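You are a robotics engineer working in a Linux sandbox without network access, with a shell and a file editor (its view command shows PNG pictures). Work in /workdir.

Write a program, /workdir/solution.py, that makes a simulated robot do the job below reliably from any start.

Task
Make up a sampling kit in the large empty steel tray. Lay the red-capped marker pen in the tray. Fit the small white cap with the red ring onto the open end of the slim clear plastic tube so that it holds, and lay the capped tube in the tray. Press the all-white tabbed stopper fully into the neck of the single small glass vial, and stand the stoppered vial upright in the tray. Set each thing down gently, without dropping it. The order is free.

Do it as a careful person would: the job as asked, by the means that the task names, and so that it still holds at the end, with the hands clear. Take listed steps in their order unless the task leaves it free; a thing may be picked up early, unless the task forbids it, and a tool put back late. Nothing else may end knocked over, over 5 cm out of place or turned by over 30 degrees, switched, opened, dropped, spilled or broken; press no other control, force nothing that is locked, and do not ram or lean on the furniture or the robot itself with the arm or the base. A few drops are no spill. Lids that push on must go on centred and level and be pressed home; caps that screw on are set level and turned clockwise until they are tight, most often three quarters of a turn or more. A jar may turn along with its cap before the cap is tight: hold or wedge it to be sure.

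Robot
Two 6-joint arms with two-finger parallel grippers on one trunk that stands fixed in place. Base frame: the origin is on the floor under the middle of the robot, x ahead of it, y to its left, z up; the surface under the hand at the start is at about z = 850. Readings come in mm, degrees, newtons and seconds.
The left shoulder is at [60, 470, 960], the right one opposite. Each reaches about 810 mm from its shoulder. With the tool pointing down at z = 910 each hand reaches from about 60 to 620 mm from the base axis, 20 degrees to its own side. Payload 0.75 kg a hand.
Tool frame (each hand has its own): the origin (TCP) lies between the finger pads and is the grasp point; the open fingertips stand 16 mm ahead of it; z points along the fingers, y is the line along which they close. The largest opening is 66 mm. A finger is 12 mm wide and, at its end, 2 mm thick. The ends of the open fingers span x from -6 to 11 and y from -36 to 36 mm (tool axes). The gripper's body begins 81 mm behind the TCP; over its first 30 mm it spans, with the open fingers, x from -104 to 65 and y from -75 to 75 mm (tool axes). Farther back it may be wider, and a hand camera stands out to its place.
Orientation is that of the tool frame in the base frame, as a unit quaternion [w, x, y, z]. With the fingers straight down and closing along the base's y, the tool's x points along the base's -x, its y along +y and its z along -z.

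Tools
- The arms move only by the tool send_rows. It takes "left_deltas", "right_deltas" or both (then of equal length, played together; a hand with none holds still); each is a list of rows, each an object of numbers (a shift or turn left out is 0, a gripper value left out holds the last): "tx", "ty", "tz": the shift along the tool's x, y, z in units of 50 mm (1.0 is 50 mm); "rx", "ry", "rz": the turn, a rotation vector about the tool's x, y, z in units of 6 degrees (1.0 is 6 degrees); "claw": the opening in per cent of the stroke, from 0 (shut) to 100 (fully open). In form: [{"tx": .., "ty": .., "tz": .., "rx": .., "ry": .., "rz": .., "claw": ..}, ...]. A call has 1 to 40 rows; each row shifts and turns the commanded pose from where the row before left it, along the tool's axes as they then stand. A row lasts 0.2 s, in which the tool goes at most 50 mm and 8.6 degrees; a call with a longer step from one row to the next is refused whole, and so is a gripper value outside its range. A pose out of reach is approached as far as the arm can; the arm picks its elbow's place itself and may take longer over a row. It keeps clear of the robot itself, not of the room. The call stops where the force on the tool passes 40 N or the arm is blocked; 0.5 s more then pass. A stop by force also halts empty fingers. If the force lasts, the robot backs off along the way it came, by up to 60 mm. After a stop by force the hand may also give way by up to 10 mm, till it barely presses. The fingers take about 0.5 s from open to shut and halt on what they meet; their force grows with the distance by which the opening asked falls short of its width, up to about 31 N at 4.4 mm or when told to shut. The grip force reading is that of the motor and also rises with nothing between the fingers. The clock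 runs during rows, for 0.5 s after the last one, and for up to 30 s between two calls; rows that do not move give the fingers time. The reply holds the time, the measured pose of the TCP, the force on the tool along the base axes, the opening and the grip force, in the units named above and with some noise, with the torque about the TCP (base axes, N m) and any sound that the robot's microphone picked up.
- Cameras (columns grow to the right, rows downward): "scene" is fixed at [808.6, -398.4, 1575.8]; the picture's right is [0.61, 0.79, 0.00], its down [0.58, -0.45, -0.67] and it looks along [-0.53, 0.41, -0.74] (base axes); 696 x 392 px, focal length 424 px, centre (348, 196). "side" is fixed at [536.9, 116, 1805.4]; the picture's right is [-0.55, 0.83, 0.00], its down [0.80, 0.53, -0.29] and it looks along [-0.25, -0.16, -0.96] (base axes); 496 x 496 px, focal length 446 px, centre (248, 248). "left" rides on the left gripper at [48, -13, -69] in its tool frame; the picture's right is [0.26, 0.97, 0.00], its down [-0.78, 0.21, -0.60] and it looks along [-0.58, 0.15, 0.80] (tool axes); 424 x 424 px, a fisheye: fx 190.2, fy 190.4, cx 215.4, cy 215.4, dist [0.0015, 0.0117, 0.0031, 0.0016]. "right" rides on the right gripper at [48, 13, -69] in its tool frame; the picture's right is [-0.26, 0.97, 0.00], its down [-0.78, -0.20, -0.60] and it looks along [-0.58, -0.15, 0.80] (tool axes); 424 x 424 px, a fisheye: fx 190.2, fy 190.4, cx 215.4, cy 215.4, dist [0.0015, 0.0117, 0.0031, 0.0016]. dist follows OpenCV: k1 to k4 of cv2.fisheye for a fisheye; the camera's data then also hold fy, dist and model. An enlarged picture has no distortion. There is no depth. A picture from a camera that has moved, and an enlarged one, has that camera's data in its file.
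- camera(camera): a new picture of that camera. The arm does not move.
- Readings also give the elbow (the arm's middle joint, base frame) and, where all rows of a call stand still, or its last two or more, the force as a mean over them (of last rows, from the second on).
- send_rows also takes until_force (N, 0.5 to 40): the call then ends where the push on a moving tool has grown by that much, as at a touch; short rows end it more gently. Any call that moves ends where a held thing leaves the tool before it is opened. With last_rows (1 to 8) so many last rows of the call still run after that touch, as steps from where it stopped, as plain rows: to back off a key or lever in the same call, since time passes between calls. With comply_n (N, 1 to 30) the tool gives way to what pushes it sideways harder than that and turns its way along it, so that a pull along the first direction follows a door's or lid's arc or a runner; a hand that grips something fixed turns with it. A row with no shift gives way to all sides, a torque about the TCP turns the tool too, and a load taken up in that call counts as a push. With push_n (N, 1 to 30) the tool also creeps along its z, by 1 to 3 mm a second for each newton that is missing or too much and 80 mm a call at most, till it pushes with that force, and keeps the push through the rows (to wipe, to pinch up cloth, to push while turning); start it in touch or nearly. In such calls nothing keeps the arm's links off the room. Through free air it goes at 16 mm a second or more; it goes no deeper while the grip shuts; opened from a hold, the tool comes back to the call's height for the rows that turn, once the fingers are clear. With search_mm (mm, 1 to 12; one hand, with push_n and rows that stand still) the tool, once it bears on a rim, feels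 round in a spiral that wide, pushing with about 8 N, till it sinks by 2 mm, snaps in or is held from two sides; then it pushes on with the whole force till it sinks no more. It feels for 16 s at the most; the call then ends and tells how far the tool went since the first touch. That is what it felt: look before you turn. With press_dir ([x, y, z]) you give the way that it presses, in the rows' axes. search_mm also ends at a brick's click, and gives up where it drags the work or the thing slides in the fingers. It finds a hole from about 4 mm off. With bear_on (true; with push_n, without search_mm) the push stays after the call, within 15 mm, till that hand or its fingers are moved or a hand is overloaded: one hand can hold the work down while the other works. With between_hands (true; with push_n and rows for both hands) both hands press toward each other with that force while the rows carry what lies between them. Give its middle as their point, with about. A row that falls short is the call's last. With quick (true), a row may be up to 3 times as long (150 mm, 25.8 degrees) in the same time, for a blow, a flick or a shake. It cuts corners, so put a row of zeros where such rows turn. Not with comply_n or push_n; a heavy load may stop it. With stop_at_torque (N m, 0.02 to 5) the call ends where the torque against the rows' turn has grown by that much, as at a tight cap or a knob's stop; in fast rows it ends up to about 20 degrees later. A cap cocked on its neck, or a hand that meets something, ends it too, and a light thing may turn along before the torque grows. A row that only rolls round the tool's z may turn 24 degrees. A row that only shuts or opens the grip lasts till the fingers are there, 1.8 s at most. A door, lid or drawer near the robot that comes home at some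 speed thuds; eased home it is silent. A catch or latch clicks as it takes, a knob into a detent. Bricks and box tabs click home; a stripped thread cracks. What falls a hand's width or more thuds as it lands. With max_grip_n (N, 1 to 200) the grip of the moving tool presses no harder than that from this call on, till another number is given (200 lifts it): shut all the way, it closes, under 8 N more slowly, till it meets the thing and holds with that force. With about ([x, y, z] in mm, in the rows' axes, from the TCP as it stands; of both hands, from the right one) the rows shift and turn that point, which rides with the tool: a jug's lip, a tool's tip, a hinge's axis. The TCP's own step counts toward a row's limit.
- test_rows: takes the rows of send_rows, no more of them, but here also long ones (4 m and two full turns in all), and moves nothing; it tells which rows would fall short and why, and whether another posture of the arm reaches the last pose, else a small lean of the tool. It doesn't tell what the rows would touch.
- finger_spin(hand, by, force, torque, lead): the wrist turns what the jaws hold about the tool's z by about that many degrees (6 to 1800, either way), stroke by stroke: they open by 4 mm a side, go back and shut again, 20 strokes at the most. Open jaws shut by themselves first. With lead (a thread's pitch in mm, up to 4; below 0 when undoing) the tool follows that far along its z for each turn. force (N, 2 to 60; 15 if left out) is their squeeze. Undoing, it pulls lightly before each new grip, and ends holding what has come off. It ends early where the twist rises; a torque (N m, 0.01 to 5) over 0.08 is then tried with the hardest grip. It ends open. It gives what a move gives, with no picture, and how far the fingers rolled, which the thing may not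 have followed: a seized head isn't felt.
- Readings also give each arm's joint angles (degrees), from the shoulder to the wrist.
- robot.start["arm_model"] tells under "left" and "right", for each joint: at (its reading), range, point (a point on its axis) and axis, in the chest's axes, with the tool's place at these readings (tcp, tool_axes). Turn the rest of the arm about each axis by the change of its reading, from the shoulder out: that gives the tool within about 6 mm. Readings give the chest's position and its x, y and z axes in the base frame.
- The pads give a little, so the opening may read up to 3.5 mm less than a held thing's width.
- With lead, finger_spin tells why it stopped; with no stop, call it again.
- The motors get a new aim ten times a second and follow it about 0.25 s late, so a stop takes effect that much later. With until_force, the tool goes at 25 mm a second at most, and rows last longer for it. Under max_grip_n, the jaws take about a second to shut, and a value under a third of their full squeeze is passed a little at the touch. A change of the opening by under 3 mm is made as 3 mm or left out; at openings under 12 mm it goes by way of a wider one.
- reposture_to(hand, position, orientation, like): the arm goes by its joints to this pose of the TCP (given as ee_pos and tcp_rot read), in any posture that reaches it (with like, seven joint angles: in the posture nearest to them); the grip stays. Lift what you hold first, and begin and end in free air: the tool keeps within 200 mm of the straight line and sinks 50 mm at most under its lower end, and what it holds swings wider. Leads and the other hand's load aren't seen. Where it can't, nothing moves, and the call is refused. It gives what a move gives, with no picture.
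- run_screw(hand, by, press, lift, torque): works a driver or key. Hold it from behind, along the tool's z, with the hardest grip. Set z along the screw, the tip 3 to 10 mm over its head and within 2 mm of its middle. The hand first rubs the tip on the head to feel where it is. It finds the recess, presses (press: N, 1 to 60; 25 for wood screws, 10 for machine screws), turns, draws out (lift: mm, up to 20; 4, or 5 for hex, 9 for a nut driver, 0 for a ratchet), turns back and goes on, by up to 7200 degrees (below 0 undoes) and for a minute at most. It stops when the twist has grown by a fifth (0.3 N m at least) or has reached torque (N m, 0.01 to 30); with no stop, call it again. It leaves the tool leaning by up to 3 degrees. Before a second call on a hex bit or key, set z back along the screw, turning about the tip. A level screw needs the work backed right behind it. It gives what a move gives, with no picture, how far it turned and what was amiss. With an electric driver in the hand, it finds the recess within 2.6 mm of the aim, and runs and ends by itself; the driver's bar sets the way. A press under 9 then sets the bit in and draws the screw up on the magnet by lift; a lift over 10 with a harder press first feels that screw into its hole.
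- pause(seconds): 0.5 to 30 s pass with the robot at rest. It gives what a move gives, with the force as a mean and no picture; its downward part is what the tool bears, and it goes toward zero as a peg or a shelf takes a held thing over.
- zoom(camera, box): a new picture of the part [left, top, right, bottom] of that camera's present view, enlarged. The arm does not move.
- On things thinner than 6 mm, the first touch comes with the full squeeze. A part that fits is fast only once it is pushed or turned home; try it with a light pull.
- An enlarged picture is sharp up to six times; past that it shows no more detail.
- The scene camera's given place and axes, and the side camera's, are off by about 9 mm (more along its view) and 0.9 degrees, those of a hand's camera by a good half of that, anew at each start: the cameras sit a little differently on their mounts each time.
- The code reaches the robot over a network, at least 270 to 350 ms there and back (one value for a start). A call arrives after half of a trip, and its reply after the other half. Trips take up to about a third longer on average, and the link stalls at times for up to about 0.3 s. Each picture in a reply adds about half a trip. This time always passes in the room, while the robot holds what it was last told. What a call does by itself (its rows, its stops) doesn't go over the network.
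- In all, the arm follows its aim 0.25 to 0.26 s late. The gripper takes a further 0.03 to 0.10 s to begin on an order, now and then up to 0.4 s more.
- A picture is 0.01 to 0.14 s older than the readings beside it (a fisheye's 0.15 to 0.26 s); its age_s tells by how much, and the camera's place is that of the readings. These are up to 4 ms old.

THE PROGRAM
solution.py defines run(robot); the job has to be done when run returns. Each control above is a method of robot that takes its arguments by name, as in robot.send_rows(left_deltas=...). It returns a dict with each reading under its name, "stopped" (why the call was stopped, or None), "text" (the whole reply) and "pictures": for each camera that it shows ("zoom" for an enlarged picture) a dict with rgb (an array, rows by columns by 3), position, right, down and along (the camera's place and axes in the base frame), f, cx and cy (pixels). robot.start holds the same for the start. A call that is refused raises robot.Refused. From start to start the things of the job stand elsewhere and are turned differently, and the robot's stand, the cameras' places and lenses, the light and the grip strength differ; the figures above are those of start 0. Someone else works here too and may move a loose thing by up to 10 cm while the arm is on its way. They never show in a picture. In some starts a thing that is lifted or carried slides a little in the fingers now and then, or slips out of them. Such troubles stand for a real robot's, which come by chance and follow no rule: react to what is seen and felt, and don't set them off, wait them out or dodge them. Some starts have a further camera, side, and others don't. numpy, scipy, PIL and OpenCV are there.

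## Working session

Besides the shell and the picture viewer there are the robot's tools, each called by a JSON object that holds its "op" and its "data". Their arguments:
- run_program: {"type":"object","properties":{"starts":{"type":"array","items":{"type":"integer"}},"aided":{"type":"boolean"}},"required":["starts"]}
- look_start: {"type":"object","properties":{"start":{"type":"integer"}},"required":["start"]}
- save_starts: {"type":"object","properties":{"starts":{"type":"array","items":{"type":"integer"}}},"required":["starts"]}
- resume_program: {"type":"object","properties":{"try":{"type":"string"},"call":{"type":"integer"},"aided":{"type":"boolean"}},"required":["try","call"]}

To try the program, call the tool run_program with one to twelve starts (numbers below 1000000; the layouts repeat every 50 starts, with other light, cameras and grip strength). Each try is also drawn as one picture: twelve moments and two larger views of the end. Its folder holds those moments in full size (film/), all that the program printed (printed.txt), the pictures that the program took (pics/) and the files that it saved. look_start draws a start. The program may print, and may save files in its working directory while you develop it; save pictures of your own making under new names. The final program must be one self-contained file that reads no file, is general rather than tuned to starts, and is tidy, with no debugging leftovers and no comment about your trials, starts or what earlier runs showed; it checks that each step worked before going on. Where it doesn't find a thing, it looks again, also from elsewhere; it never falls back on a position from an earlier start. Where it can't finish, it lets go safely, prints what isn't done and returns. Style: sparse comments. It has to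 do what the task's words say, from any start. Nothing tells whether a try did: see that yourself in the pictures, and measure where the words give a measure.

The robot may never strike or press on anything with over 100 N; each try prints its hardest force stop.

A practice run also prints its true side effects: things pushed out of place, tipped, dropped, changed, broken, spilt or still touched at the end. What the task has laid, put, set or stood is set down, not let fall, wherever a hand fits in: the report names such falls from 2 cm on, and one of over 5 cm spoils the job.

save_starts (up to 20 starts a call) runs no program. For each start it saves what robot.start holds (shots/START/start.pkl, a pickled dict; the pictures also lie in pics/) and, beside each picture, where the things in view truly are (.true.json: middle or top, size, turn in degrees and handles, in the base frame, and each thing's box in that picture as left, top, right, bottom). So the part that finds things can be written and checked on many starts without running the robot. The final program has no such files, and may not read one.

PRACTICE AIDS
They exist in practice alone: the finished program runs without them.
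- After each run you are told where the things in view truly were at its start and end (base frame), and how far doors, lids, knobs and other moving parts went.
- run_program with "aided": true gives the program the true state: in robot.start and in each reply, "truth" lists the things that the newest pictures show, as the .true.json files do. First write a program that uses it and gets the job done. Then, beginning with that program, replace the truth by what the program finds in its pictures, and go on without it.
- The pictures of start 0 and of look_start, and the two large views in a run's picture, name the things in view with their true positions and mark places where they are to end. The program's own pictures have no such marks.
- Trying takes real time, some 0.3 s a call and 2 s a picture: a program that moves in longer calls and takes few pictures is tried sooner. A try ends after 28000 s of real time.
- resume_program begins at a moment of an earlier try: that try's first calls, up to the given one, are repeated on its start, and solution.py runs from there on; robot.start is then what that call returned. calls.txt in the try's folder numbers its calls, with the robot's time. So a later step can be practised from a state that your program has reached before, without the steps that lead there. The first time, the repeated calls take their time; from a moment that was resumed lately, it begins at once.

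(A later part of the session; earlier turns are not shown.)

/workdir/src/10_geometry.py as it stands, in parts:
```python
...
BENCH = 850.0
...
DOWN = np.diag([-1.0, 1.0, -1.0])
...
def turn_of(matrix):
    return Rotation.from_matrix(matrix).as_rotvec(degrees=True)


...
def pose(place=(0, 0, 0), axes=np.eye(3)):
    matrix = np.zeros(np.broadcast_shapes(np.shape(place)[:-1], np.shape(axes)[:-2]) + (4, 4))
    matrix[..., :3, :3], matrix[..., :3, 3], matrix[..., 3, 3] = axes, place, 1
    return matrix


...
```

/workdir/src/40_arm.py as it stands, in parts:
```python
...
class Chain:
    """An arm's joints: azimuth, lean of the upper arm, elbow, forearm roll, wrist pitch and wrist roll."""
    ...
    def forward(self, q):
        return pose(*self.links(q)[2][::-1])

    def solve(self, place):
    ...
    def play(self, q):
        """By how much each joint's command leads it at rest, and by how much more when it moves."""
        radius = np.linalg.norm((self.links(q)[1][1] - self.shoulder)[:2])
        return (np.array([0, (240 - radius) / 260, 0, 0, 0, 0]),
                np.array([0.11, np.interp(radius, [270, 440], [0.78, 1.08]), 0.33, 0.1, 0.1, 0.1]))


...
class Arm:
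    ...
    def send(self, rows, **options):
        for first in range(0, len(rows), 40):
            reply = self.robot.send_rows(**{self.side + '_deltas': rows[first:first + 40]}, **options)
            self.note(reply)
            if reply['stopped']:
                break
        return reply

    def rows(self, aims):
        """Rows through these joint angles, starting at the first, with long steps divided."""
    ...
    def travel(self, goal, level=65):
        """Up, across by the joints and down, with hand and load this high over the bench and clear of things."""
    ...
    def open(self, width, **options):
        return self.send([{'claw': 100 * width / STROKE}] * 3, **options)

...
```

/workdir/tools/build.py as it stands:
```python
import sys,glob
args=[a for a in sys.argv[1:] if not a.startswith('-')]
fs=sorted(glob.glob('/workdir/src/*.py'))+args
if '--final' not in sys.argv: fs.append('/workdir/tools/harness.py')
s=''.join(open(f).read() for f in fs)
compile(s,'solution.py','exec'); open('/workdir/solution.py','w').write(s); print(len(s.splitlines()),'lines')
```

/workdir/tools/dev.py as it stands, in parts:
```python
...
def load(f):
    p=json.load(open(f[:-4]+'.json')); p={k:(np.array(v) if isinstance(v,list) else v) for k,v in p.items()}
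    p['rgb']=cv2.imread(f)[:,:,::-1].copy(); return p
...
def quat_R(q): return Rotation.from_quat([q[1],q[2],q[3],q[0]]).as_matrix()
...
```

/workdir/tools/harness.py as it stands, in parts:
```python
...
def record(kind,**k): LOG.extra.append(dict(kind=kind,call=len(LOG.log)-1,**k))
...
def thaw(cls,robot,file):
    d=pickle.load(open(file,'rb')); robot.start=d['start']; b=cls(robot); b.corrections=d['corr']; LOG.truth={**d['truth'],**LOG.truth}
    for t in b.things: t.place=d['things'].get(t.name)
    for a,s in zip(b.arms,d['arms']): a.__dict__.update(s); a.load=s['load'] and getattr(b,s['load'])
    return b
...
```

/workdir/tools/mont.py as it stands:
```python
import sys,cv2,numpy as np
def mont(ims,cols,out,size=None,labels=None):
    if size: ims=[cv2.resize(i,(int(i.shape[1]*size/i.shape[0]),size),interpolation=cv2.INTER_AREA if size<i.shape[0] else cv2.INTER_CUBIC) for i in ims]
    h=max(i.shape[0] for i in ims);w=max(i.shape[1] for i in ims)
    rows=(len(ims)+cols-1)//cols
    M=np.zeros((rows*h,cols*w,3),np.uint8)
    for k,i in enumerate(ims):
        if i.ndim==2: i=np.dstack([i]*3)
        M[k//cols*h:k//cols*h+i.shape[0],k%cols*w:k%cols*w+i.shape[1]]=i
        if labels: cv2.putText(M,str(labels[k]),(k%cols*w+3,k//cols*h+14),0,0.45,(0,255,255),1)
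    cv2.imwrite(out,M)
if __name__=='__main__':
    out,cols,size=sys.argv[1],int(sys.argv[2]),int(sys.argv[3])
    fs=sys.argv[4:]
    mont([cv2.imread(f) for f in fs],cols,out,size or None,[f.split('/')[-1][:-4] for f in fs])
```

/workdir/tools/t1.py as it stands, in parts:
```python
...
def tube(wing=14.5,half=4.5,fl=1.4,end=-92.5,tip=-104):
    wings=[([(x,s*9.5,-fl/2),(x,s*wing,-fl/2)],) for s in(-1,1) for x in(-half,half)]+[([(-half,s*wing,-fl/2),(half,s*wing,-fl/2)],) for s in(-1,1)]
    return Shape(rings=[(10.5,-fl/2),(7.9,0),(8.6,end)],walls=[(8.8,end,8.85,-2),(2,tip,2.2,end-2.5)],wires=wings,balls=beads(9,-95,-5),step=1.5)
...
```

```bash
cd /workdir && cut -c1-150 runs/016_start1/diag.txt | head -150
```

```text
#3 t261 held r stopper w18.1 0.44 moved [ 0.1  0.  -0.1] [-0.3  0.2 -0. ] err [ 0.4 -1.5 -1.8] tilt 0.2/1
#4 t261 look r vial (4,) 0.79 moved [ 0.3  0.1 -0.6] err [-0.2 -2.2 -1.6] tilt 0.9/0
#4 t261 (array([ 0.34, -0.11, 54.21]), np.float64(1.0))
#27 t297 OFF [0, 0] left -0.9 (array([-1.35, -0.93, 39.11]), np.float64(1.4))
#27 t297     [  0.12  -0.02 -13.92] -9.4 [-2.  -1.6  0.6]
#27 t297     [  0.28  -0.16 -14.02] -6.2 [-2.2 -2.1  1.4]
#27 t297     [  0.26  -0.09 -13.86] -2.3 [-1.9 -2.3  2.9]
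#27 t297     [  0.26  -0.18 -13.13] -1.1 [-5.6 -5.3  2.3]
#27 t297     [ -0.3   -0.61 -12.35] -0.3 [-5.5 -5.1  2.6]
#27 t297     [ -0.67  -1.09 -12.1 ] 0.8 [-0.1 -1.1  4.6]
#27 t297     [  0.73   0.26 -11.48] 0.4 [-9.7 -7.5 -1. ]
#27 t297     [  0.97   0.51 -11.19] -0.5 [-11.6  -9.3  -2.4]
#27 t297     [  0.82   0.18 -11.25] -0.9 [-6.4 -4.1  1. ]
#27 t297     [  0.52  -0.02 -11.35] -1.4 [-9.6 -7.4 -0.6]
#27 t297     [ -0.    -0.47 -11.43] -1.9 [-7.3 -4.7  1.3]
#27 t297     [ -0.84  -0.37 -11.12] -2.2 [-4.7 -3.5  3.2]
#27 t297     [ -1.3   -0.85 -10.77] 0.2 [2.2 1.8 5.6]
#27 t297     [ -0.39  -0.14 -10.22] -0.4 [-5.7 -3.9  0.9]
#27 t297     [-0.39  0.14 -8.83] -0.4 [-4.9 -3.2  2.5]
#27 t297     [ 0.13  0.51 -5.88] -0.5 [-5.2 -3.4  2.5]
#27 t297     [ 0.07  0.55 -5.89] -2.4 [-10.2  -8.   -0.9]
#27 t297     [-0.19  0.49 -5.39] -3.1 [-9.7 -8.  -0.4]
#27 t297     [-0.42  0.14 -5.28] -4.6 [-1.7 -1.5  4.4]
#27 t297     [-0.28  0.33 -3.62] -1.6 [-3.5 -3.   2.6]
#27 t297     [ 0.4   0.19 -1.79] -1.8 [2.2 0.5 5.8]
#27 t297     [0.72 0.66 0.85] -0.4 [-5.4 -5.3  1.1]
#31 t303 held r stopper w18.1 0.42 moved [ 0.   0.  -0.1] [-0.4  0.2 -0.4] err [ 0.9 -1.8 -2.1] tilt 0.4/1
#32 t303 look r vial (4,) 0.79 moved [ 0.2 -0.2  1.1] err [-0.3 -2.4 -0.5] tilt 0.8/0
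#32 t303 (array([-0.09,  0.67, 52.69]), np.float64(0.8))
#83 t380 OFF [0, 0] left 5.9 (array([-0.04, -2.14, 45.79]), np.float64(1.1))
#83 t380     [  0.85  -0.77 -12.26] -9.4 [-1.3 -0.2 -0.5]
#83 t380     [  1.26  -0.35 -12.41] -5.1 [-7.8 -6.6 -2.4]
#83 t380     [  0.2   -0.83 -12.49] -2.5 [-2.7 -1.8  0.3]
#83 t380     [ -0.19  -0.63 -12.59] -2.9 [-0.6  0.4  0.8]
#83 t380     [ -0.29  -0.53 -12.59] -3.1 [1.4 2.1 1. ]
#83 t380     [  0.76   0.27 -12.71] -3.1 [-5.4 -3.6 -2.3]
#83 t380     [  0.17   0.26 -12.94] -2.3 [-4.  -3.6 -0.9]
#83 t380     [ -0.44   0.11 -12.62] -2.2 [-3.5 -2.5  0.8]
#83 t380     [ -1.24  -0.82 -12.57] -0.6 [-2.4 -2.4  2.1]
#83 t380     [ -0.3   -0.93 -13.09] 1.0 [-10.3  -7.4  -2.3]
#83 t380     [ -0.6   -1.03 -13.18] 1.0 [-6.  -5.1  0.3]
#83 t380     [ -0.7   -1.03 -13.18] 0.5 [-4.1 -3.  -0.4]
#83 t380     [  0.56   0.92 -13.23] 0.4 [-9.7 -6.7 -1.4]
#83 t380     [  0.36   0.82 -13.33] 0.3 [-8.8 -7.  -0.9]
#83 t380     [  0.16   0.72 -13.33] 0.1 [-7.3 -5.7  0.7]
#83 t380     [  0.07   0.61 -13.23] -0.3 [-0.7 -0.6  4.2]
#83 t380     [ -0.11   0.69 -12.95] -0.6 [2.5 1.  5.5]
#83 t380     [  0.18   0.81 -12.53] -0.2 [1.5 0.8 4.7]
#83 t380     [  0.18   0.7  -12.02] -0.7 [3.4 1.9 5.6]
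#83 t380     [  0.23   0.72 -11.66] -1.2 [2.6 1.4 5.5]
#83 t380     [  0.39   0.69 -11.32] -1.4 [2.8 1.7 5.8]
#83 t380     [  0.6    0.89 -10.93] -1.4 [1.6 1.4 4.9]
#83 t380     [  0.99   0.99 -10.83] -1.2 [-1.  -1.7  2.9]
#83 t380     [  0.02  -0.67 -10.39] -0.7 [1.1 0.5 4.6]
#83 t380     [  0.22  -0.68 -10.09] -1.7 [ 0.9 -0.3  3.8]
#83 t380     [ 0.22 -0.68 -9.99] -1.6 [-3.6 -3.6 -0. ]
#83 t380     [ 0.22 -0.78 -9.99] -1.7 [-6.2 -5.  -1.2]
#83 t380     [  0.02  -0.88 -10.09] -1.8 [-5.8 -4.9 -1. ]
#83 t380     [ -0.08  -0.88 -10.19] -2.1 [-9.3 -6.7 -1.7]
#83 t380     [ -0.28  -0.98 -10.29] -2.1 [-8.9 -6.  -1.4]
#83 t380     [ -0.57  -0.37 -10.49] -2.4 [-6.9 -4.1 -0.6]
#83 t380     [ -0.67  -0.37 -10.49] -2.0 [-3.5 -2.2  0.3]
#83 t380     [ -0.77  -0.27 -10.39] -2.2 [-3.2 -1.9  0.5]
#83 t380     [ -0.73  -0.12 -10.29] -2.3 [-3.3 -1.5  0.3]
#83 t380     [ -0.73  -0.02 -10.19] -2.9 [2.5 2.4 1.1]
#83 t380     [-0.55  0.04 -9.93] -2.8 [4.  3.2 1.4]
#83 t380     [-0.19  0.22 -9.6 ] -3.5 [5.8 4.3 2.4]
#83 t380     [ 0.23  0.36 -9.51] -3.0 [3.1 1.8 2.6]
#83 t380     [ 0.38  1.36 -9.37] -1.1 [-8.  -7.6 -0.6]
#83 t380     [ 0.28  1.26 -9.36] 0.5 [-7.3 -6.9  0.4]
#83 t380     [ 0.18  0.23 -8.81] 0.3 [-3.6 -3.8  2.1]
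#83 t380     [-0.9  -0.72 -8.68] 0.2 [-1.3 -1.2  4.1]
#83 t380     [ 0.44 -0.45 -6.58] 2.1 [-7.2 -6.7 -0.3]
#83 t380     [ 0.71 -0.37 -6.29] 1.0 [-11.1  -9.4  -1.6]
#83 t380     [ 0.43 -0.63 -6.45] -0.2 [-10.1  -8.9  -1.8]
#83 t380     [ 0.33 -0.74 -6.45] 0.0 [-6.6 -5.2  0.3]
#83 t380     [ 0.17 -0.81 -6.48] -0.2 [-6.  -4.7  0.1]
#83 t380     [ 0.12 -0.57 -6.28] -0.5 [0.8 2.2 4.2]
#83 t380     [ 0.12 -0.27 -6.09] -1.2 [1.4 2.  4.1]
#83 t380     [ 0.48  1.71 -5.85] -1.0 [-6.8 -4.   0.7]
#87 t387 held r stopper w18.0 0.42 moved [ 0.1  0.1 -0.1] [-0.5  0.2 -0.4] err [ 0.4 -2.2 -1.5] tilt 0.4/1
#88 t387 look r vial (4,) 0.78 moved [ 0.5  0.  -0.6] err [-0.2 -2.3 -1.1] tilt 0.9/0
#88 t387 (array([ 0.39,  0.28, 55.13]), np.float64(1.1))
#126 t445 OFF [0.8, 0] left -0.2 (array([-0.1 ,  0.63, 38.17]), np.float64(0.7))
#126 t445     [  0.38   0.41 -15.23] -9.4 [-3.3 -1.7 -0.4]
#126 t445     [  0.07  -0.29 -15.25] -4.9 [-5.  -3.5  1.7]
#126 t445     [ -0.52  -0.71 -15.27] -2.2 [-4.6 -3.5  2.9]
#126 t445     [ -0.61  -0.72 -15.17] -0.6 [-5.2 -3.2  1.7]
#126 t445     [ -0.51  -0.24 -14.98] -0.8 [-8.  -5.5 -0.3]
#126 t445     [ -0.7   -0.24 -14.97] -1.0 [-5.4 -4.7  0.2]
#126 t445     [ -0.7   -0.34 -14.97] -1.2 [-5.2 -3.8  0.1]
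#126 t445     [ -0.6   -0.24 -14.87] -1.3 [1.1 1.1 2.6]
#126 t445     [ -0.42  -0.08 -14.61] -1.2 [3.4 2.1 2.3]
#126 t445     [  1.7    0.8  -14.43] -1.7 [-6.2 -5.2 -0.7]
#126 t445     [  1.6    0.6  -14.33] 0.1 [-7.7 -6.7  1. ]
#126 t445     [  0.41   0.18 -14.37] -0.3 [-8.4 -5.5  0.7]
#126 t445     [  0.12   0.08 -14.07] -0.7 [-8.4 -5.9  1.3]
#126 t445     [ -1.95  -1.09 -13.38] 0.7 [0.2 1.  6. ]
#126 t445     [-0.33 -0.14 -9.52] 2.1 [-4.6 -4.3  1.4]
#126 t445     [-0.19 -0.29 -8.6 ] -0.6 [-6.4 -5.1  0.6]
#126 t445     [-0.19 -0.3  -8.4 ] -0.6 [-1.8 -0.9  3.8]
#126 t445     [ 0.15  0.1  -6.74] 1.3 [0.2 0.8 5.7]
#126 t445     [ 0.72  0.65 -4.27] 1.6 [-2.7 -1.7  3.6]
#126 t445     [ 0.82  0.65 -4.07] 0.2 [-3.2 -2.2  3. ]
#126 t445     [ 0.73  0.75 -3.87] 0.2 [-4.8 -3.7  2.2]
#126 t445     [ 0.73  0.65 -3.77] 0.0 [-4.  -3.2  2.5]
#126 t445     [-0.4  -0.32 -3.4 ] -0.1 [-3.8 -2.   3.1]
#126 t445     [-0.49 -0.32 -3.2 ] -0.6 [-3.8 -2.3  3.2]
#126 t445     [-0.59 -0.33 -3.1 ] -0.8 [-3.7 -2.1  2.8]
#126 t445     [-0.68 -0.33 -3.  ] -1.0 [-3.6 -1.9  2.8]
#126 t445     [-0.48 -0.13 -2.8 ] -1.2 [2.2 2.3 3.7]
#126 t445     [ 0.1  -0.52 -2.67] -0.9 [-7.1 -4.9  0.6]
#126 t445     [ 0.01 -0.52 -2.57] 0.7 [-6.8 -4.7  0.3]
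#126 t445     [-0.04 -0.54 -2.54] 0.5 [-6.3 -4.5  0.3]
#126 t445     [-0.62  0.92 -2.48] 0.4 [-7.4 -6.4 -0. ]
#126 t445     [-0.62  0.82 -2.38] 0.3 [-6.1 -5.6  0.7]
#126 t445     [ 0.16  0.13 -2.76] 0.1 [-7.7 -7.7 -0.8]
#126 t445     [ 0.64 -0.51 -1.46] -0.0 [-8.1 -6.9  0.7]
#126 t445     [ 0.54 -0.72 -1.46] -0.4 [-7.8 -6.   0.8]
#126 t445     [ 0.36 -0.88 -1.22] -0.7 [0.6 1.4 5.4]
#126 t445     [ 0.78 -0.29  0.18] -0.5 [2.2 3.  5.4]
#130 t452 held r stopper w18.0 0.41 moved [ 0.1  0.1 -0.2] [-0.5  0.1 -0.4] err [ 0.3 -2.3 -1.8] tilt 0.6/1
#131 t452 look r vial (4,) 0.79 moved [ 0.5  0.  -0.1] err [-0.  -2.3 -1.3] tilt 0.8/0
#131 t452 (array([-1.03,  0.15, 51.67]), np.float64(0.8))
#148 t478 OFF [-0.8, 0] left 3.0 (array([-1.48, -1.4 , 42.98]), np.float64(0.4))
#148 t478     [  0.39  -0.13 -11.83] -9.4 [ 1.2  1.4 -0.8]
#148 t478     [ -0.1   -0.04 -12.06] -5.3 [-2.  -2.  -1.1]
#148 t478     [ -0.6   -0.66 -11.9 ] -2.0 [-0.2 -0.8  1.4]
#148 t478     [ -0.14  -0.27 -11.92] 0.2 [-8.4 -6.8 -2.6]
#148 t478     [ -0.34  -0.47 -12.22] -0.3 [-8.8 -7.5 -2.8]
#148 t478     [ -0.44  -0.57 -12.32] 1.6 [-4.7 -4.5  0. ]
#148 t478     [  0.5   -0.38 -12.44] 1.4 [-7.7 -6.5 -1.5]
#148 t478     [  0.2   -0.58 -12.74] 1.4 [-9.8 -8.1 -1.9]
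#148 t478     [  0.1   -0.68 -12.73] 1.1 [-2.  -1.2  2.1]
#148 t478     [  0.11  -0.48 -12.53] 0.8 [1.1 2.1 3.5]
#148 t478     [ -0.13   0.57 -12.24] 0.9 [-2.  -0.6  2.1]
#148 t478     [  0.06   0.84 -10.85] 2.8 [-3.2 -1.4  2.8]
#148 t478     [  0.3    1.08 -10.26] 3.0 [-0.1  1.   6. ]
#148 t478     [ 0.63  1.44 -6.97] 4.5 [1. 1. 6.]
#148 t478     [ 0.32  1.13 -4.69] 4.4 [0.9 0.3 6.1]
#148 t478     [ 0.71  1.4  -3.  ] 5.1 [-1.7 -2.3  4.4]
#152 t485 held r stopper w18.0 0.43 moved [ 0.1  0.  -0.1] [-0.4  0.  -0.4] err [ 0.7 -2.  -2.1] tilt 0.2/1
#153 t485 look r vial (4,) 0.78 moved [ 0.2 -0.1 -0.4] err [-0.1 -2.3 -1.7] tilt 0.8/0
#153 t485 (array([ 0.39,  1.46, 53.85]), np.float64(1.0))
#193 t546 OFF [0, 0.8] left -1.3 (array([-0.51,  0.44, 37.29]), np.float64(1.2))
#193 t546     [ -0.01  -0.5  -13.48] -9.4 [4.3 4.4 3.7]
#193 t546     [  0.07  -0.44 -13.12] -5.2 [0.5 0.1 2.4]
#193 t546     [  0.    -0.61 -12.78] -3.0 [2.1 1.6 4.6]
#193 t546     [  0.08  -0.44 -12.72] -0.7 [-6.3 -5.1 -1. ]
#193 t546     [ -0.02  -0.54 -12.72] -1.2 [-5.4 -4.5  0.8]
```

```bash
cd /workdir/tools && cat > n3.py <<'EOF'
from dev import *
run=sys.argv[1]; a,b=int(sys.argv[2]),int(sys.argv[3])
L=pickle.load(open(run+'/log.pkl','rb'))
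st=pickle.load(open('/workdir/runs/012_start1/state_a.pkl','rb'))['start']; ch=Chain(st,'right')
E={e['call']:e for e in pickle.load(open(run+'/extra.pkl','rb')) if e['kind']=='sink'}
q0=None
for i in range(a,b):
    n,k,d,_=L[i]
    if i not in E: continue
    P=pose(d['right_ee_pos'],quat_R(d['right_tcp_rot'])); q=ch.solve(P)
    if q0 is None: q0=q
    J=np.array([np.r_[(ch.forward(q+.01*e)[:3,3]-P[:3,3])/1000/np.radians(.01), turn_of(ch.forward(q+.01*e)[:3,:3]@P[:3,:3].T)/.01] for e in np.eye(6)])
    tau=-(J@np.r_[d['right_mean force'],d['right_moment']])
    print(i,'cmd',(E[i]['lead']+q-q0),'q',q-q0,'tau',tau.round(1),'given',np.array(d['right_joint angles'])[[0,1,3,5]])
EOF
python3 n3.py ../runs/016_start1 33 83
```

```text
33 cmd [-0.04 -0.12 -0.29 -0.18  0.32  0.12] q [0. 0. 0. 0. 0. 0.] tau [-0.3  0.  -0.2  0.   0.1  0. ] given [ 39.3  10.8 101.7  66.5]
34 cmd [-0.12  0.19 -0.44 -0.23  0.3   0.12] q [ 0.05  0.05 -0.1  -0.11  0.28  0.1 ] tau [-0.  -0.9 -3.6  0.  -1.7 -0. ] given [ 39.3  10.8 101.7  66.7]
35 cmd [-0.19  0.19 -0.53 -0.27  0.18  0.12] q [ 0.01  0.08 -0.17 -0.12  0.09 -0.09] tau [-0.1 -0.3 -1.3 -0.1 -1.  -0.1] given [ 39.3  10.8 101.6  66.5]
36 cmd [-0.24  0.19 -0.6  -0.29  0.24  0.12] q [-0.05  0.11 -0.22 -0.13  0.12  0.01] tau [-0.2  0.3  0.1 -0.2 -0.1 -0. ] given [ 39.2  10.8 101.6  66.4]
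37 cmd [-0.27  0.19 -0.63 -0.3   0.33  0.12] q [-0.07  0.11 -0.22 -0.13  0.12 -0.01] tau [-0.2  0.4  0.9 -0.3  0.4 -0.1] given [ 39.2  10.8 101.6  66.4]
38 cmd [-0.28  0.19 -0.67 -0.31  0.41  0.12] q [-0.06  0.03 -0.13 -0.11  0.34 -0.01] tau [-0.3 -0.7 -2.3 -0.2 -1.  -0. ] given [ 39.2  10.8 101.6  66.7]
39 cmd [-0.3   0.19 -0.75 -0.32  0.3   0.12] q [-0.05  0.02 -0.16 -0.24  0.28 -0.1 ] tau [ 0.  -0.9 -2.3  0.  -1.5 -0. ] given [ 39.2  10.8 101.6  66.7]
40 cmd [-0.3   0.41 -0.81 -0.32  0.2   0.12] q [-0.09  0.06 -0.16 -0.25  0.12 -0.14] tau [-0.1 -0.1 -1.5 -0.1 -1.2 -0. ] given [ 39.2  10.8 101.6  66.6]
41 cmd [-0.27  0.63 -0.88 -0.31  0.18  0.12] q [-0.12  0.12 -0.23 -0.14 -0.1  -0.22] tau [ 0.   0.4 -0.8 -0.  -1.   0. ] given [ 39.2  10.8 101.6  66.3]
42 cmd [-0.26  0.63 -0.85 -0.3   0.41  0.12] q [-0.02  0.12 -0.34 -0.13  0.23 -0.12] tau [-0.4 -0.9 -4.2 -0.2 -2.2 -0. ] given [ 39.2  10.9 101.4  66.7]
43 cmd [-0.3   0.63 -0.82 -0.31  0.53  0.12] q [-0.04  0.16 -0.42 -0.13  0.27 -0.13] tau [ 0.  -0.  -2.3 -0.  -1.5 -0.1] given [ 39.2  10.9 101.4  66.7]
44 cmd [-0.32  0.63 -0.78 -0.33  0.7   0.12] q [-0.05  0.18 -0.44 -0.13  0.28 -0.14] tau [-0.1  0.  -1.4 -0.1 -0.7 -0.1] given [ 39.2  10.9 101.3  66.7]
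45 cmd [-0.35  0.63 -0.71 -0.34  0.89  0.12] q [-0.17  0.19 -0.46 -0.09  0.87 -0.26] tau [-0.5 -0.5 -3.7 -0.1 -2.  -0. ] given [ 39.1  10.9 101.3  67.3]
46 cmd [-0.32  0.63 -0.64 -0.33  0.73  0.12] q [-0.17  0.22 -0.52 -0.09  0.9  -0.26] tau [-0.2 -0.4 -3.5  0.  -1.9 -0. ] given [ 39.1  10.9 101.3  67.3]
47 cmd [-0.3   0.63 -0.54 -0.31  0.61  0.12] q [-0.18  0.26 -0.58 -0.09  0.92 -0.27] tau [-0.1  0.1 -2.7 -0.1 -1.8 -0. ] given [ 39.1  11.  101.2  67.3]
48 cmd [-0.26  0.63 -0.4  -0.3   0.52  0.12] q [-0.18  0.28 -0.6  -0.09  0.9  -0.1 ] tau [-0.   1.2  0.5 -0.1 -0.6 -0. ] given [ 39.1  11.  101.2  67.3]
49 cmd [-0.24  0.63 -0.24 -0.29  0.45  0.12] q [-0.13  0.24 -0.48 -0.22  0.72 -0.02] tau [ 0.3  1.9  2.   0.1  0.2 -0. ] given [ 39.1  11.  101.3  67.2]
50 cmd [-0.19  0.63 -0.15 -0.26  0.4   0.12] q [-0.19  0.3  -0.48 -0.08  0.77 -0.29] tau [ 0.2  1.6  1.5  0.   0.  -0. ] given [ 39.1  11.  101.3  67.2]
51 cmd [-0.16  0.63 -0.06 -0.25  0.3   0.12] q [-0.18  0.35 -0.44 -0.08  0.69 -0.28] tau [0.2 2.  2.4 0.  0.4 0. ] given [ 39.1  11.  101.4  67. ]
52 cmd [-0.13  0.63  0.02 -0.23  0.21  0.12] q [-0.11  0.37 -0.39 -0.2   0.62 -0.17] tau [0.2 1.9 2.1 0.1 0.3 0.1] given [ 39.1  11.1 101.4  67. ]
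53 cmd [-0.1   0.63  0.07 -0.22  0.11  0.12] q [-0.16  0.37 -0.33 -0.08  0.55 -0.28] tau [ 0.2  2.   2.3  0.   0.3 -0. ] given [ 39.1  11.1 101.5  66.9]
54 cmd [-0.08  0.63  0.09 -0.21 -0.    0.12] q [-0.17  0.35 -0.22 -0.07  0.46 -0.29] tau [-0.   1.7  1.7 -0.1  0.1  0. ] given [ 39.1  11.1 101.5  66.9]
55 cmd [-0.06  0.63  0.05 -0.2  -0.16  0.12] q [-0.14  0.29 -0.12 -0.07  0.41 -0.26] tau [ 0.2  1.   0.1  0.1 -0.5  0. ] given [ 39.1  11.1 101.6  66.9]
56 cmd [-0.06  0.63 -0.04 -0.2  -0.38  0.12] q [-0.04  0.4  -0.18 -0.1   0.02 -0.  ] tau [ 0.1  1.5  1.3 -0.1 -0.1 -0. ] given [ 39.2  11.1 101.6  66.4]
57 cmd [-0.09  0.63 -0.09 -0.22 -0.31  0.12] q [-0.02  0.39 -0.11 -0.1  -0.05  0.01] tau [ 0.3  1.3  0.9 -0.  -0.2  0. ] given [ 39.2  11.1 101.6  66.4]
58 cmd [-0.14  0.63 -0.19 -0.24 -0.27  0.12] q [-0.02  0.4  -0.1  -0.1  -0.06  0.01] tau [ 0.2  0.  -1.4 -0.  -0.8 -0. ] given [ 39.2  11.2 101.6  66.4]
59 cmd [-0.18  0.63 -0.28 -0.27 -0.23  0.12] q [-0.01  0.41 -0.12 -0.1  -0.06  0.02] tau [-0.  -0.5 -2.6 -0.  -1.3 -0.1] given [ 39.2  11.2 101.6  66.4]
60 cmd [-0.23  0.63 -0.37 -0.29 -0.18  0.12] q [-0.01  0.44 -0.18 -0.1  -0.03  0.02] tau [-0.  -0.4 -2.4 -0.  -1.3 -0. ] given [ 39.2  11.2 101.6  66.4]
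61 cmd [-0.28  0.63 -0.43 -0.32 -0.09  0.12] q [-0.02  0.45 -0.21 -0.1  -0.    0.01] tau [-0.4 -0.7 -3.7 -0.1 -1.9 -0. ] given [ 39.2  11.2 101.5  66.5]
62 cmd [-0.32  0.63 -0.47 -0.34  0.    0.12] q [-0.03  0.48 -0.27 -0.1   0.03  0.  ] tau [-0.5 -0.5 -3.4 -0.2 -1.8 -0. ] given [ 39.2  11.2 101.5  66.5]
63 cmd [-0.36  0.63 -0.48 -0.36  0.13  0.12] q [-0.13  0.44 -0.26 -0.1   0.06 -0.09] tau [-0.5 -0.2 -2.4 -0.3 -1.3 -0. ] given [ 39.1  11.3 101.4  66.5]
64 cmd [-0.36  0.63 -0.49 -0.35  0.24  0.12] q [-0.13  0.45 -0.28 -0.1   0.07 -0.1 ] tau [-0.2  0.2 -1.  -0.2 -0.6 -0. ] given [ 39.1  11.3 101.4  66.5]
65 cmd [-0.35  0.63 -0.5  -0.34  0.35  0.12] q [-0.16  0.46 -0.27 -0.1   0.05 -0.12] tau [-0.2  0.3 -0.8 -0.2 -0.5 -0.1] given [ 39.1  11.3 101.4  66.5]
66 cmd [-0.33  0.63 -0.51 -0.33  0.47  0.12] q [-0.17  0.53 -0.34 -0.09  0.18 -0.14] tau [-0.4  0.2 -0.9 -0.2 -0.5 -0. ] given [ 39.1  11.3 101.4  66.5]
67 cmd [-0.3   0.63 -0.49 -0.32  0.56  0.12] q [-0.18  0.52 -0.32 -0.09  0.16 -0.15] tau [-0.   0.8  1.7 -0.1  1.  -0. ] given [ 39.1  11.3 101.4  66.6]
68 cmd [-0.27  0.63 -0.47 -0.3   0.65  0.12] q [-0.11  0.59 -0.36 -0.21  0.25 -0.03] tau [ 0.1  1.   2.3 -0.1  1.3 -0. ] given [ 39.1  11.3 101.5  66.6]
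69 cmd [-0.24  0.63 -0.44 -0.28  0.71  0.12] q [-0.17  0.55 -0.23 -0.08  0.15 -0.14] tau [ 0.3  1.5  3.2 -0.1  1.8 -0. ] given [ 39.1  11.3 101.5  66.6]
70 cmd [-0.22  0.85 -0.47 -0.27  0.65  0.12] q [-0.15  0.56 -0.22 -0.07  0.25 -0.12] tau [ 0.3  1.1  1.8 -0.   0.7  0. ] given [ 39.1  11.3 101.6  66.6]
71 cmd [-0.21  1.07 -0.51 -0.27  0.53  0.12] q [ 0.01  0.61 -0.25 -0.55  0.48  0.23] tau [ 0.2 -0.5 -3.6  0.1 -2.1 -0. ] given [ 39.2  11.4 101.6  66.8]
72 cmd [-0.16  1.07 -0.5  -0.24  0.35  0.12] q [ 0.01  0.63 -0.29 -0.55  0.49  0.23] tau [ 0.2 -0.1 -2.9  0.1 -1.9  0. ] given [ 39.2  11.4 101.5  66.8]
73 cmd [-0.11  1.07 -0.51 -0.22  0.19  0.12] q [ 0.06  0.64 -0.19 -0.44  0.15  0.22] tau [ 0.1  0.3 -1.4  0.2 -1.4  0.1] given [ 39.3  11.4 101.5  66.6]
74 cmd [-0.1   1.29 -0.57 -0.22  0.09  0.12] q [ 0.07  0.66 -0.19 -0.47 -0.21  0.33] tau [-0.   1.2  0.2  0.1 -0.7  0. ] given [ 39.3  11.4 101.5  66.3]
75 cmd [-0.1   1.51 -0.51 -0.21  0.2   0.12] q [ 0.08  1.   -0.23 -0.29  0.06  0.17] tau [ 0.2 -0.1 -2.8  0.1 -1.6 -0. ] given [ 39.3  11.8 101.5  66.5]
76 cmd [-0.14  1.51 -0.6  -0.24  0.2   0.12] q [ 0.08  1.13 -0.36 -0.27  0.28  0.27] tau [-0.  -0.8 -4.7  0.1 -2.6 -0. ] given [ 39.3  11.9 101.5  66.6]
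77 cmd [-0.19  1.51 -0.63 -0.27  0.15  0.12] q [ 0.03  1.1  -0.36 -0.16  0.19  0.07] tau [ 0.1 -0.9 -4.4  0.1 -2.4 -0. ] given [ 39.3  11.9 101.4  66.7]
78 cmd [-0.24  1.51 -0.59 -0.3   0.17  0.12] q [ 0.03  1.13 -0.39 -0.16  0.2   0.08] tau [-0.2  0.  -2.4 -0.1 -1.5  0. ] given [ 39.3  11.9 101.3  66.7]
79 cmd [-0.3   1.51 -0.54 -0.32  0.2   0.12] q [ 0.09  1.16 -0.44 -0.28  0.22  0.19] tau [-0.1 -0.1 -2.2 -0.1 -1.4 -0. ] given [ 39.3  11.9 101.3  66.7]
80 cmd [-0.35  1.51 -0.47 -0.35  0.26  0.12] q [ 0.05  1.23 -0.5  -0.27  0.32  0.24] tau [-0.4  1.4  1.5 -0.4  0.1 -0.1] given [ 39.3  11.9 101.3  66.7]
81 cmd [-0.38  1.51 -0.36 -0.37  0.3   0.12] q [ 0.02  1.21 -0.44 -0.27  0.28  0.2 ] tau [-0.2  1.5  1.6 -0.3  0.2 -0. ] given [ 39.3  12.  101.4  66.7]
82 cmd [-0.4   1.73 -0.29 -0.38  0.25  0.12] q [-0.12  1.21 -0.37 -0.37  0.58  0.12] tau [-0.5  0.3 -1.9 -0.2 -1.2 -0.1] given [ 39.1  12.  101.4  67. ]
```

```bash
cd /workdir && cat > exp/e10.py <<'EOF'


def run(robot):
    b=thaw(Bench,robot,'/workdir/runs/012_start1/state_a.pkl'); b.tube.place=None
    arm=b.right
    arm.travel(pose([360,-216,BENCH+100],DOWN),100)
    def log(kind,r,aim): record('n',mode=kind,cmd=aim.copy(),q=arm.joints,w=np.r_[arm.force,r[arm.side+'_moment']],t=r['t'],given=r['right_joint angles'])
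    aim=arm.joints+arm.chain.play(arm.joints)[0]
    for kind,j,tail in (('wrist',4,[]),('wrist wig',4,[{'rz':.4},{'rz':-.4}]),('wrist wig2',4,[{'rz':.5},{'rz':-1},{'rz':.5}]),('waist',0,[]),('waist wig',0,[{'rz':.4},{'rz':-.4}])):
        for k in range(28):
            new=aim+np.eye(6)[j]*(0.1 if j else 0.06)*(1 if k<14 else -1)
            r=arm.send(arm.rows([aim,new])+tail+[{}]*2); aim=new; log(kind,r,aim)
EOF
python3 tools/build.py exp/e10.py
cat > tools/n2.py <<'EOF'
from dev import *
E=[e for e in pickle.load(open(sys.argv[1]+'/extra.pkl','rb')) if e['kind']=='n']
for m in list(dict.fromkeys(e['mode'] for e in E)):
    q,c,w,g=(np.array([e[k] for e in E if e['mode']==m]) for k in ('q','cmd','w','given'))
    j=np.ptp(c,axis=0).argmax(); print(m,q[0]); gj=j+(j>1)
    print(' cmd ',(c[:,j]-c[0,j]).round(1)); print(' q   ',(q[:,j]-q[0,j]).round(1)); print(' giv ',(g[:,gj]-g[0,gj]).round(1)); print(' elb ',(q[:,2]-q[0,2]).round(1)); print(' Fr  ',(w[:,0]*.77+w[:,1]*.64).round(0))
EOF
```

```text
1085 lines
```

{"op": "resume_program", "data": {"try": "012_start1", "call": 60, "aided": true}}

```text
start 1: the program ran to its end; ended at 475 s after 141 calls; force stops 0; side effects: none; picture: runs/017_start1/film.png
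truly, at the start (base frame, mm): marker pen middle [455.0, 56.0, 859.0], turned 164.0 degrees; steel instrument tray top [512.0, -124.0, 851.0], turned 54.0 degrees; plastic reservoir tube middle [298.0, 72.0, 859.0], turned -91.0 degrees; white tabbed stopper middle [267.0, -150.0, 860.0], turned 154.0 degrees; vial neck top [361.0, -216.0, 882.0], turned 41.0 degrees; empty glass vial middle [361.0, -216.0, 872.0], turned 41.0 degrees; red-ringed cap middle [250.0, -50.0, 864.0], turned -90.0 degrees; steel instrument tray middle [512.0, -124.0, 861.0], turned 54.0 degrees
truly, at the end (base frame, mm): marker pen middle [455.0, 56.0, 859.0], turned 164.0 degrees; steel instrument tray top [512.0, -124.0, 851.0], turned 54.0 degrees; plastic reservoir tube middle [298.0, 72.0, 859.0], turned -91.0 degrees; white tabbed stopper middle [267.0, -150.0, 860.0], turned 154.0 degrees; vial neck top [361.0, -216.0, 882.0], turned 41.0 degrees; empty glass vial middle [361.0, -216.0, 872.0], turned 41.0 degrees; steel instrument tray middle [512.0, -124.0, 861.0], turned 54.0 degrees; red-ringed cap middle [250.0, -50.0, 864.0], turned -90.0 degrees
```

```bash
cd /workdir/tools && python3 n2.py ../runs/017_start1
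```

```text
wrist [38.79 19.58 86.21  3.95 73.28 37.35]
 cmd  [ 0.   0.1  0.2  0.3  0.4  0.5  0.6  0.7  0.8  0.9  1.   1.1  1.2  1.3  1.2  1.1  1.   0.9  0.8  0.7  0.6  0.5  0.4  0.3  0.2  0.1  0.  -0.1]
 q    [0.  0.1 0.1 0.1 0.1 0.5 0.5 0.5 0.5 1.2 1.2 1.3 1.2 1.2 1.4 1.4 1.3 1.3 1.2 1.  1.  1.  1.  0.7 0.7 0.7 0.3 0.4]
 giv  [0.  0.  0.1 0.1 0.1 0.4 0.4 0.4 0.4 1.2 1.2 1.2 1.2 1.2 1.2 1.2 1.2 1.2 1.2 0.9 0.9 0.9 0.9 0.6 0.6 0.6 0.2 0.2]
 elb  [ 0.  -0.1 -0.1 -0.1 -0.1 -0.2 -0.2 -0.2 -0.1 -0.1 -0.2 -0.2 -0.1 -0.1 -0.2 -0.1 -0.1 -0.1 -0.1 -0.2 -0.1 -0.1 -0.1 -0.1 -0.1 -0.1 -0.1 -0.2]
 Fr   [-8. -3.  1.  4.  4. -2.  3.  4. 12. -8.  0.  4.  4.  9.  9.  3.  3. -5. -3.  5.  4.  4.  1.  4. -1. -1.  1. -3.]
wrist wig [39.01 19.35 86.    3.86 73.6  37.84]
 cmd  [ 0.   0.1  0.2  0.3  0.4  0.5  0.6  0.7  0.8  0.9  1.   1.1  1.2  1.3  1.2  1.1  1.   0.9  0.8  0.7  0.6  0.5  0.4  0.3  0.2  0.1  0.  -0.1]
 q    [ 0.  -0.  -0.1  0.3  0.4  0.4  0.4  0.5  0.5  0.7  0.7  1.   1.   1.3  1.   1.   0.8  0.7  0.6  0.5  0.5  0.4  0.3  0.3  0.3  0.1 -0.3 -0.3]
 giv  [ 0.   0.   0.   0.3  0.3  0.4  0.4  0.7  0.7  0.8  0.8  1.   1.   1.3  1.   1.   0.8  0.8  0.6  0.5  0.5  0.4  0.4  0.4  0.3  0.2 -0.3 -0.3]
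 elb  [ 0.  -0.   0.   0.  -0.1 -0.  -0.   0.1  0.1  0.   0.  -0.   0.   0.   0.   0.   0.1  0.1  0.1  0.1  0.1  0.   0.1  0.1  0.1  0.  -0.  -0. ]
 Fr   [-5. -2.  2. -4.  2.  2.  2.  0.  4.  3.  3.  2.  4.  0. -5.  7.  6.  4. -0.  1. -4.  5. -1. -4. -0. -5.  2.  3.]
wrist wig2 [39.   19.31 85.93  3.98 73.51 37.11]
 cmd  [ 0.   0.1  0.2  0.3  0.4  0.5  0.6  0.7  0.8  0.9  1.   1.1  1.2  1.3  1.2  1.1  1.   0.9  0.8  0.7  0.6  0.5  0.4  0.3  0.2  0.1  0.  -0.1]
 q    [ 0.   0.2  0.2  0.5  0.2  0.5  0.6  0.7  0.6  0.7  0.7  0.9  1.   1.1  1.1  0.9  0.9  0.8  0.7  0.8  0.5  0.3  0.1  0.2  0.2  0.1  0.  -0. ]
 giv  [0.  0.3 0.3 0.5 0.3 0.6 0.7 0.7 0.5 0.8 0.8 1.1 1.2 1.2 1.  1.  0.9 0.9 0.8 0.8 0.5 0.4 0.2 0.2 0.3 0.2 0.1 0.1]
 elb  [0.  0.1 0.1 0.  0.1 0.2 0.1 0.1 0.1 0.3 0.3 0.3 0.2 0.2 0.1 0.2 0.2 0.3 0.2 0.1 0.1 0.2 0.3 0.2 0.2 0.2 0.2 0.2]
 Fr   [  4.  -0.   2.  -0.   7.  -4.  -2.   2.   9.   2.   0.   0. -10.   4.   5.   5.   4.   1.  -2.  -7.   5.   7.   3.  -3.   0.  -3.  -1.  -5.]
waist [39.06 19.17 86.06  3.81 73.5  37.33]
 cmd  [ 0.   0.1  0.1  0.2  0.2  0.3  0.4  0.4  0.5  0.5  0.6  0.7  0.7  0.8  0.7  0.7  0.6  0.5  0.5  0.4  0.4  0.3  0.2  0.2  0.1  0.1  0.  -0.1]
 q    [ 0.  -0.   0.   0.1  0.1  0.1  0.3  0.3  0.5  0.5  0.5  0.5  0.6  0.7  0.7  0.7  0.7  0.7  0.7  0.7  0.5  0.5  0.4  0.3  0.2  0.2  0.2  0. ]
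 giv  [0.  0.1 0.1 0.1 0.1 0.1 0.4 0.4 0.5 0.5 0.6 0.6 0.7 0.7 0.7 0.8 0.8 0.8 0.8 0.8 0.6 0.6 0.5 0.4 0.2 0.2 0.2 0. ]
 elb  [ 0.  -0.1 -0.2 -0.2 -0.2 -0.2 -0.3 -0.2 -0.1 -0.1 -0.2 -0.2 -0.2 -0.2 -0.2 -0.2 -0.1 -0.1 -0.1 -0.1 -0.  -0.   0.1 -0.  -0.1 -0.1 -0.1 -0.1]
 Fr   [-5. -7. -8. -6. -5. -1.  8.  8.  4. -1.  1.  1.  1.  1.  1.  4.  4.  2.  2.  6.  1.  1. -0. -5. -8. -3. -2.  2.]
waist wig [39.01 19.26 85.98  3.9  73.41 37.6 ]
 cmd  [ 0.   0.1  0.1  0.2  0.2  0.3  0.4  0.4  0.5  0.5  0.6  0.7  0.7  0.8  0.7  0.7  0.6  0.5  0.5  0.4  0.4  0.3  0.2  0.2  0.1  0.1  0.  -0.1]
 q    [0.  0.  0.  0.1 0.2 0.3 0.3 0.3 0.5 0.5 0.6 0.6 0.6 0.7 0.7 0.7 0.7 0.7 0.7 0.6 0.4 0.4 0.4 0.4 0.3 0.1 0.2 0.2]
 giv  [0.  0.  0.  0.1 0.2 0.3 0.3 0.4 0.4 0.5 0.6 0.6 0.6 0.7 0.7 0.7 0.7 0.7 0.7 0.6 0.4 0.4 0.4 0.4 0.3 0.2 0.2 0.1]
 elb  [0.  0.1 0.1 0.1 0.1 0.1 0.1 0.2 0.1 0.1 0.1 0.1 0.1 0.2 0.2 0.2 0.2 0.3 0.3 0.2 0.1 0.2 0.2 0.2 0.2 0.1 0.  0.1]
 Fr   [ 1.  8.  9. -9.  2.  2.  7.  6.  1. -1.  1.  3. -3.  4. -2.  1.  9. -2.  1. -4. -0. -6.  3. -0. -0. -5. -6.  2.]
```

```bash
cd /workdir && awk '/OFF/{print; next} /^#[0-9]+ t[0-9]+     \[/{s=$0; gsub(/[][]/," ",s); split(s,a," "); if (a[5]>-8 && a[5]!=last) printf "      %s %s %s push %s\n",a[3],a[4],a[5],a[6]; last=a[5]} /look/{print}' runs/016_start1/diag.txt | cut -c1-120 | tail -95
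```

```text
      0.71 1.4 -3. push 5.1
#153 t485 look r vial (4,) 0.78 moved [ 0.2 -0.1 -0.4] err [-0.1 -2.3 -1.7] tilt 0.8/0
#193 t546 OFF [0, 0.8] left -1.3 (array([-0.51,  0.44, 37.29]), np.float64(1.2))
      0.32 0.57 -6.38 push 0.9
      0.6 0.64 -5.29 push 2.2
      0.7 0.76 -2.23 push 2.5
      0.57 0.22 -1.9 push 0.4
      -1.43 -1.09 -1.87 push -0.6
      -1.52 -1.09 -1.77 push -0.7
      -0.84 -1.38 -1.55 push -0.9
      0.8 0.27 -1.7 push -1.2
      0.57 0.22 -1.69 push -1.1
      0.63 0.31 -1.81 push -0.7
      0.24 0.2 -1.93 push -1.9
      -0.67 -0.58 -1.37 push 0.3
      -0.36 -0.43 1.33 push 2.3
#199 t554 look r vial (4,) 0.79 moved [ 0.4 -0.   1.1] err [-0.  -2.3 -0.6] tilt 0.7/0
#233 t607 OFF [0, -0.8] left -0.1 (array([ 0.21, -0.71, 39.97]), np.float64(1.0))
      0.19 0.17 -6.35 push -4.4
      -0.36 -0.43 -5.93 push -3.4
      -0.45 -0.13 -5.63 push -1.5
      -0.45 -0.13 -5.43 push -1.5
      -0. 0.1 -2.46 push 0.4
      -0.2 -0.1 -2.35 push -3.2
      -1.04 -0.45 -0.66 push -1.7
      -0.57 -0.27 0.12 push -1.5
#238 t613 look r vial (4,) 0.79 moved [0.  0.1 0.4] err [-0.2 -2.1 -0.2] tilt 0.8/0
#275 t670 OFF [1.5, 0] left -0.4 (array([ 1.18, -0.25, 39.81]), np.float64(1.0))
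      -0.64 0.02 -7.59 push 2.3
      -0.05 0.56 -7.51 push 0.3
      -0.15 0.46 -7.61 push -0.6
      -0.33 0.24 -7.43 push -0.8
      0.29 0.33 -5. push 1.4
      0.52 0.53 -3.85 push 1.9
      0.62 0.49 -2.15 push 2.1
      0.62 0.49 -1.95 push 1.6
      -0.13 -0.74 -1.48 push 1.5
      -0.13 -0.74 -1.28 push 1.9
      -0.04 -0.72 -1.15 push 1.8
      -0.84 -0.5 -1.85 push 1.1
      0.2 0.32 0.38 push 2.4
#280 t676 look r vial (4,) 0.78 moved [ 0.8  0.  -0.6] err [ 0.3 -2.  -0.8] tilt 0.8/0
#331 t754 OFF [-1.5, 0] left 3.5 (array([-0.63,  1.42, 43.55]), np.float64(0.9))
      -1.3 0.31 -7.07 push 0.4
      -0.68 0.78 -6.85 push -0.6
      -0.7 0.85 -6.69 push -0.9
      -0.69 1.05 -6.49 push -1.8
      0.08 0.46 -6.47 push -1.7
      0.13 0.17 -5.9 push -0.2
      -0.32 -0.77 -3.48 push 1.5
#337 t762 look r vial (4,) 0.79 moved [ 0.6  0.1 -0.2] err [ 0.6 -1.9 -1.1] tilt 0.8/0
#372 t816 OFF [0, 1.5] left 3.7 (array([ 0.17,  2.22, 43.9 ]), np.float64(0.5))
      0.47 0.02 -7.85 push -4.2
      0.6 0.16 -7.56 push -1.1
      0.89 0.12 -6.79 push 0.3
      1.01 0.42 -5.47 push -0.7
      0.81 0.32 -5.46 push -1.9
      0.59 0.29 -5.2 push -2.2
      0.32 0.22 -5.26 push -3.4
      -0.16 -0.21 -5.18 push -3.1
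      -1.24 -1.14 -4.22 push -1.4
      -1.14 -1.05 -4.02 push -0.8
      -1.02 -0.24 -4.3 push -0.7
      -0.92 -0.04 -4.2 push -0.4
      -0.21 0.58 -4.05 push -0.1
      -0.03 0.7 -4.02 push -0.2
      0.27 0.8 -3.93 push -0.6
      0.19 -0.07 -4.08 push 0.3
      -0.59 -1.23 -3.85 push -0.3
      0.13 -0.48 -3.87 push 1.7
      0.13 -0.38 -3.77 push 2.6
      0.03 -0.37 -3.67 push 4.7
#377 t822 look r vial (4,) 0.79 moved [-1.  -0.8  0.3] err [-0.7 -1.7 -0.8] tilt 0.8/0
#421 t890 OFF [0, -1.5] left 0.0 (array([-0.14, -2.39, 40.13]), np.float64(1.8))
      -0.48 0.07 -7.97 push -3.5
      -0.2 0.04 -7.81 push -3.4
      -0.1 0.34 -7.71 push -1.9
      -0.2 0.24 -7.61 push 0.6
      0.19 0.38 -4.33 push 2.4
      -0.78 -0.24 -4.12 push -0.2
      -1.12 -0.48 -4.21 push -0.1
      -1.11 -0.69 -4.2 push 0.0
      -0.53 -1.07 -4.08 push -0.2
      -0.31 -0.17 -3.96 push -0.6
      -0.04 -0.41 -3.9 push -0.3
      0.57 -0.08 -3.22 push 1.1
      0.57 -0.08 -2.92 push 1.6
      0.88 -0.09 -2.42 push 1.4
      0.88 -0.09 -2.02 push 1.4
      1.09 0.11 -1.82 push 1.1
      1.12 0.25 -1.63 push 1.4
      0.93 0.45 -1.43 push 0.7
      0.74 0.44 -1.33 push 0.5
      0.31 0.36 -0.65 push 0.2
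      -0.07 0.45 -0.05 push -0.9
```

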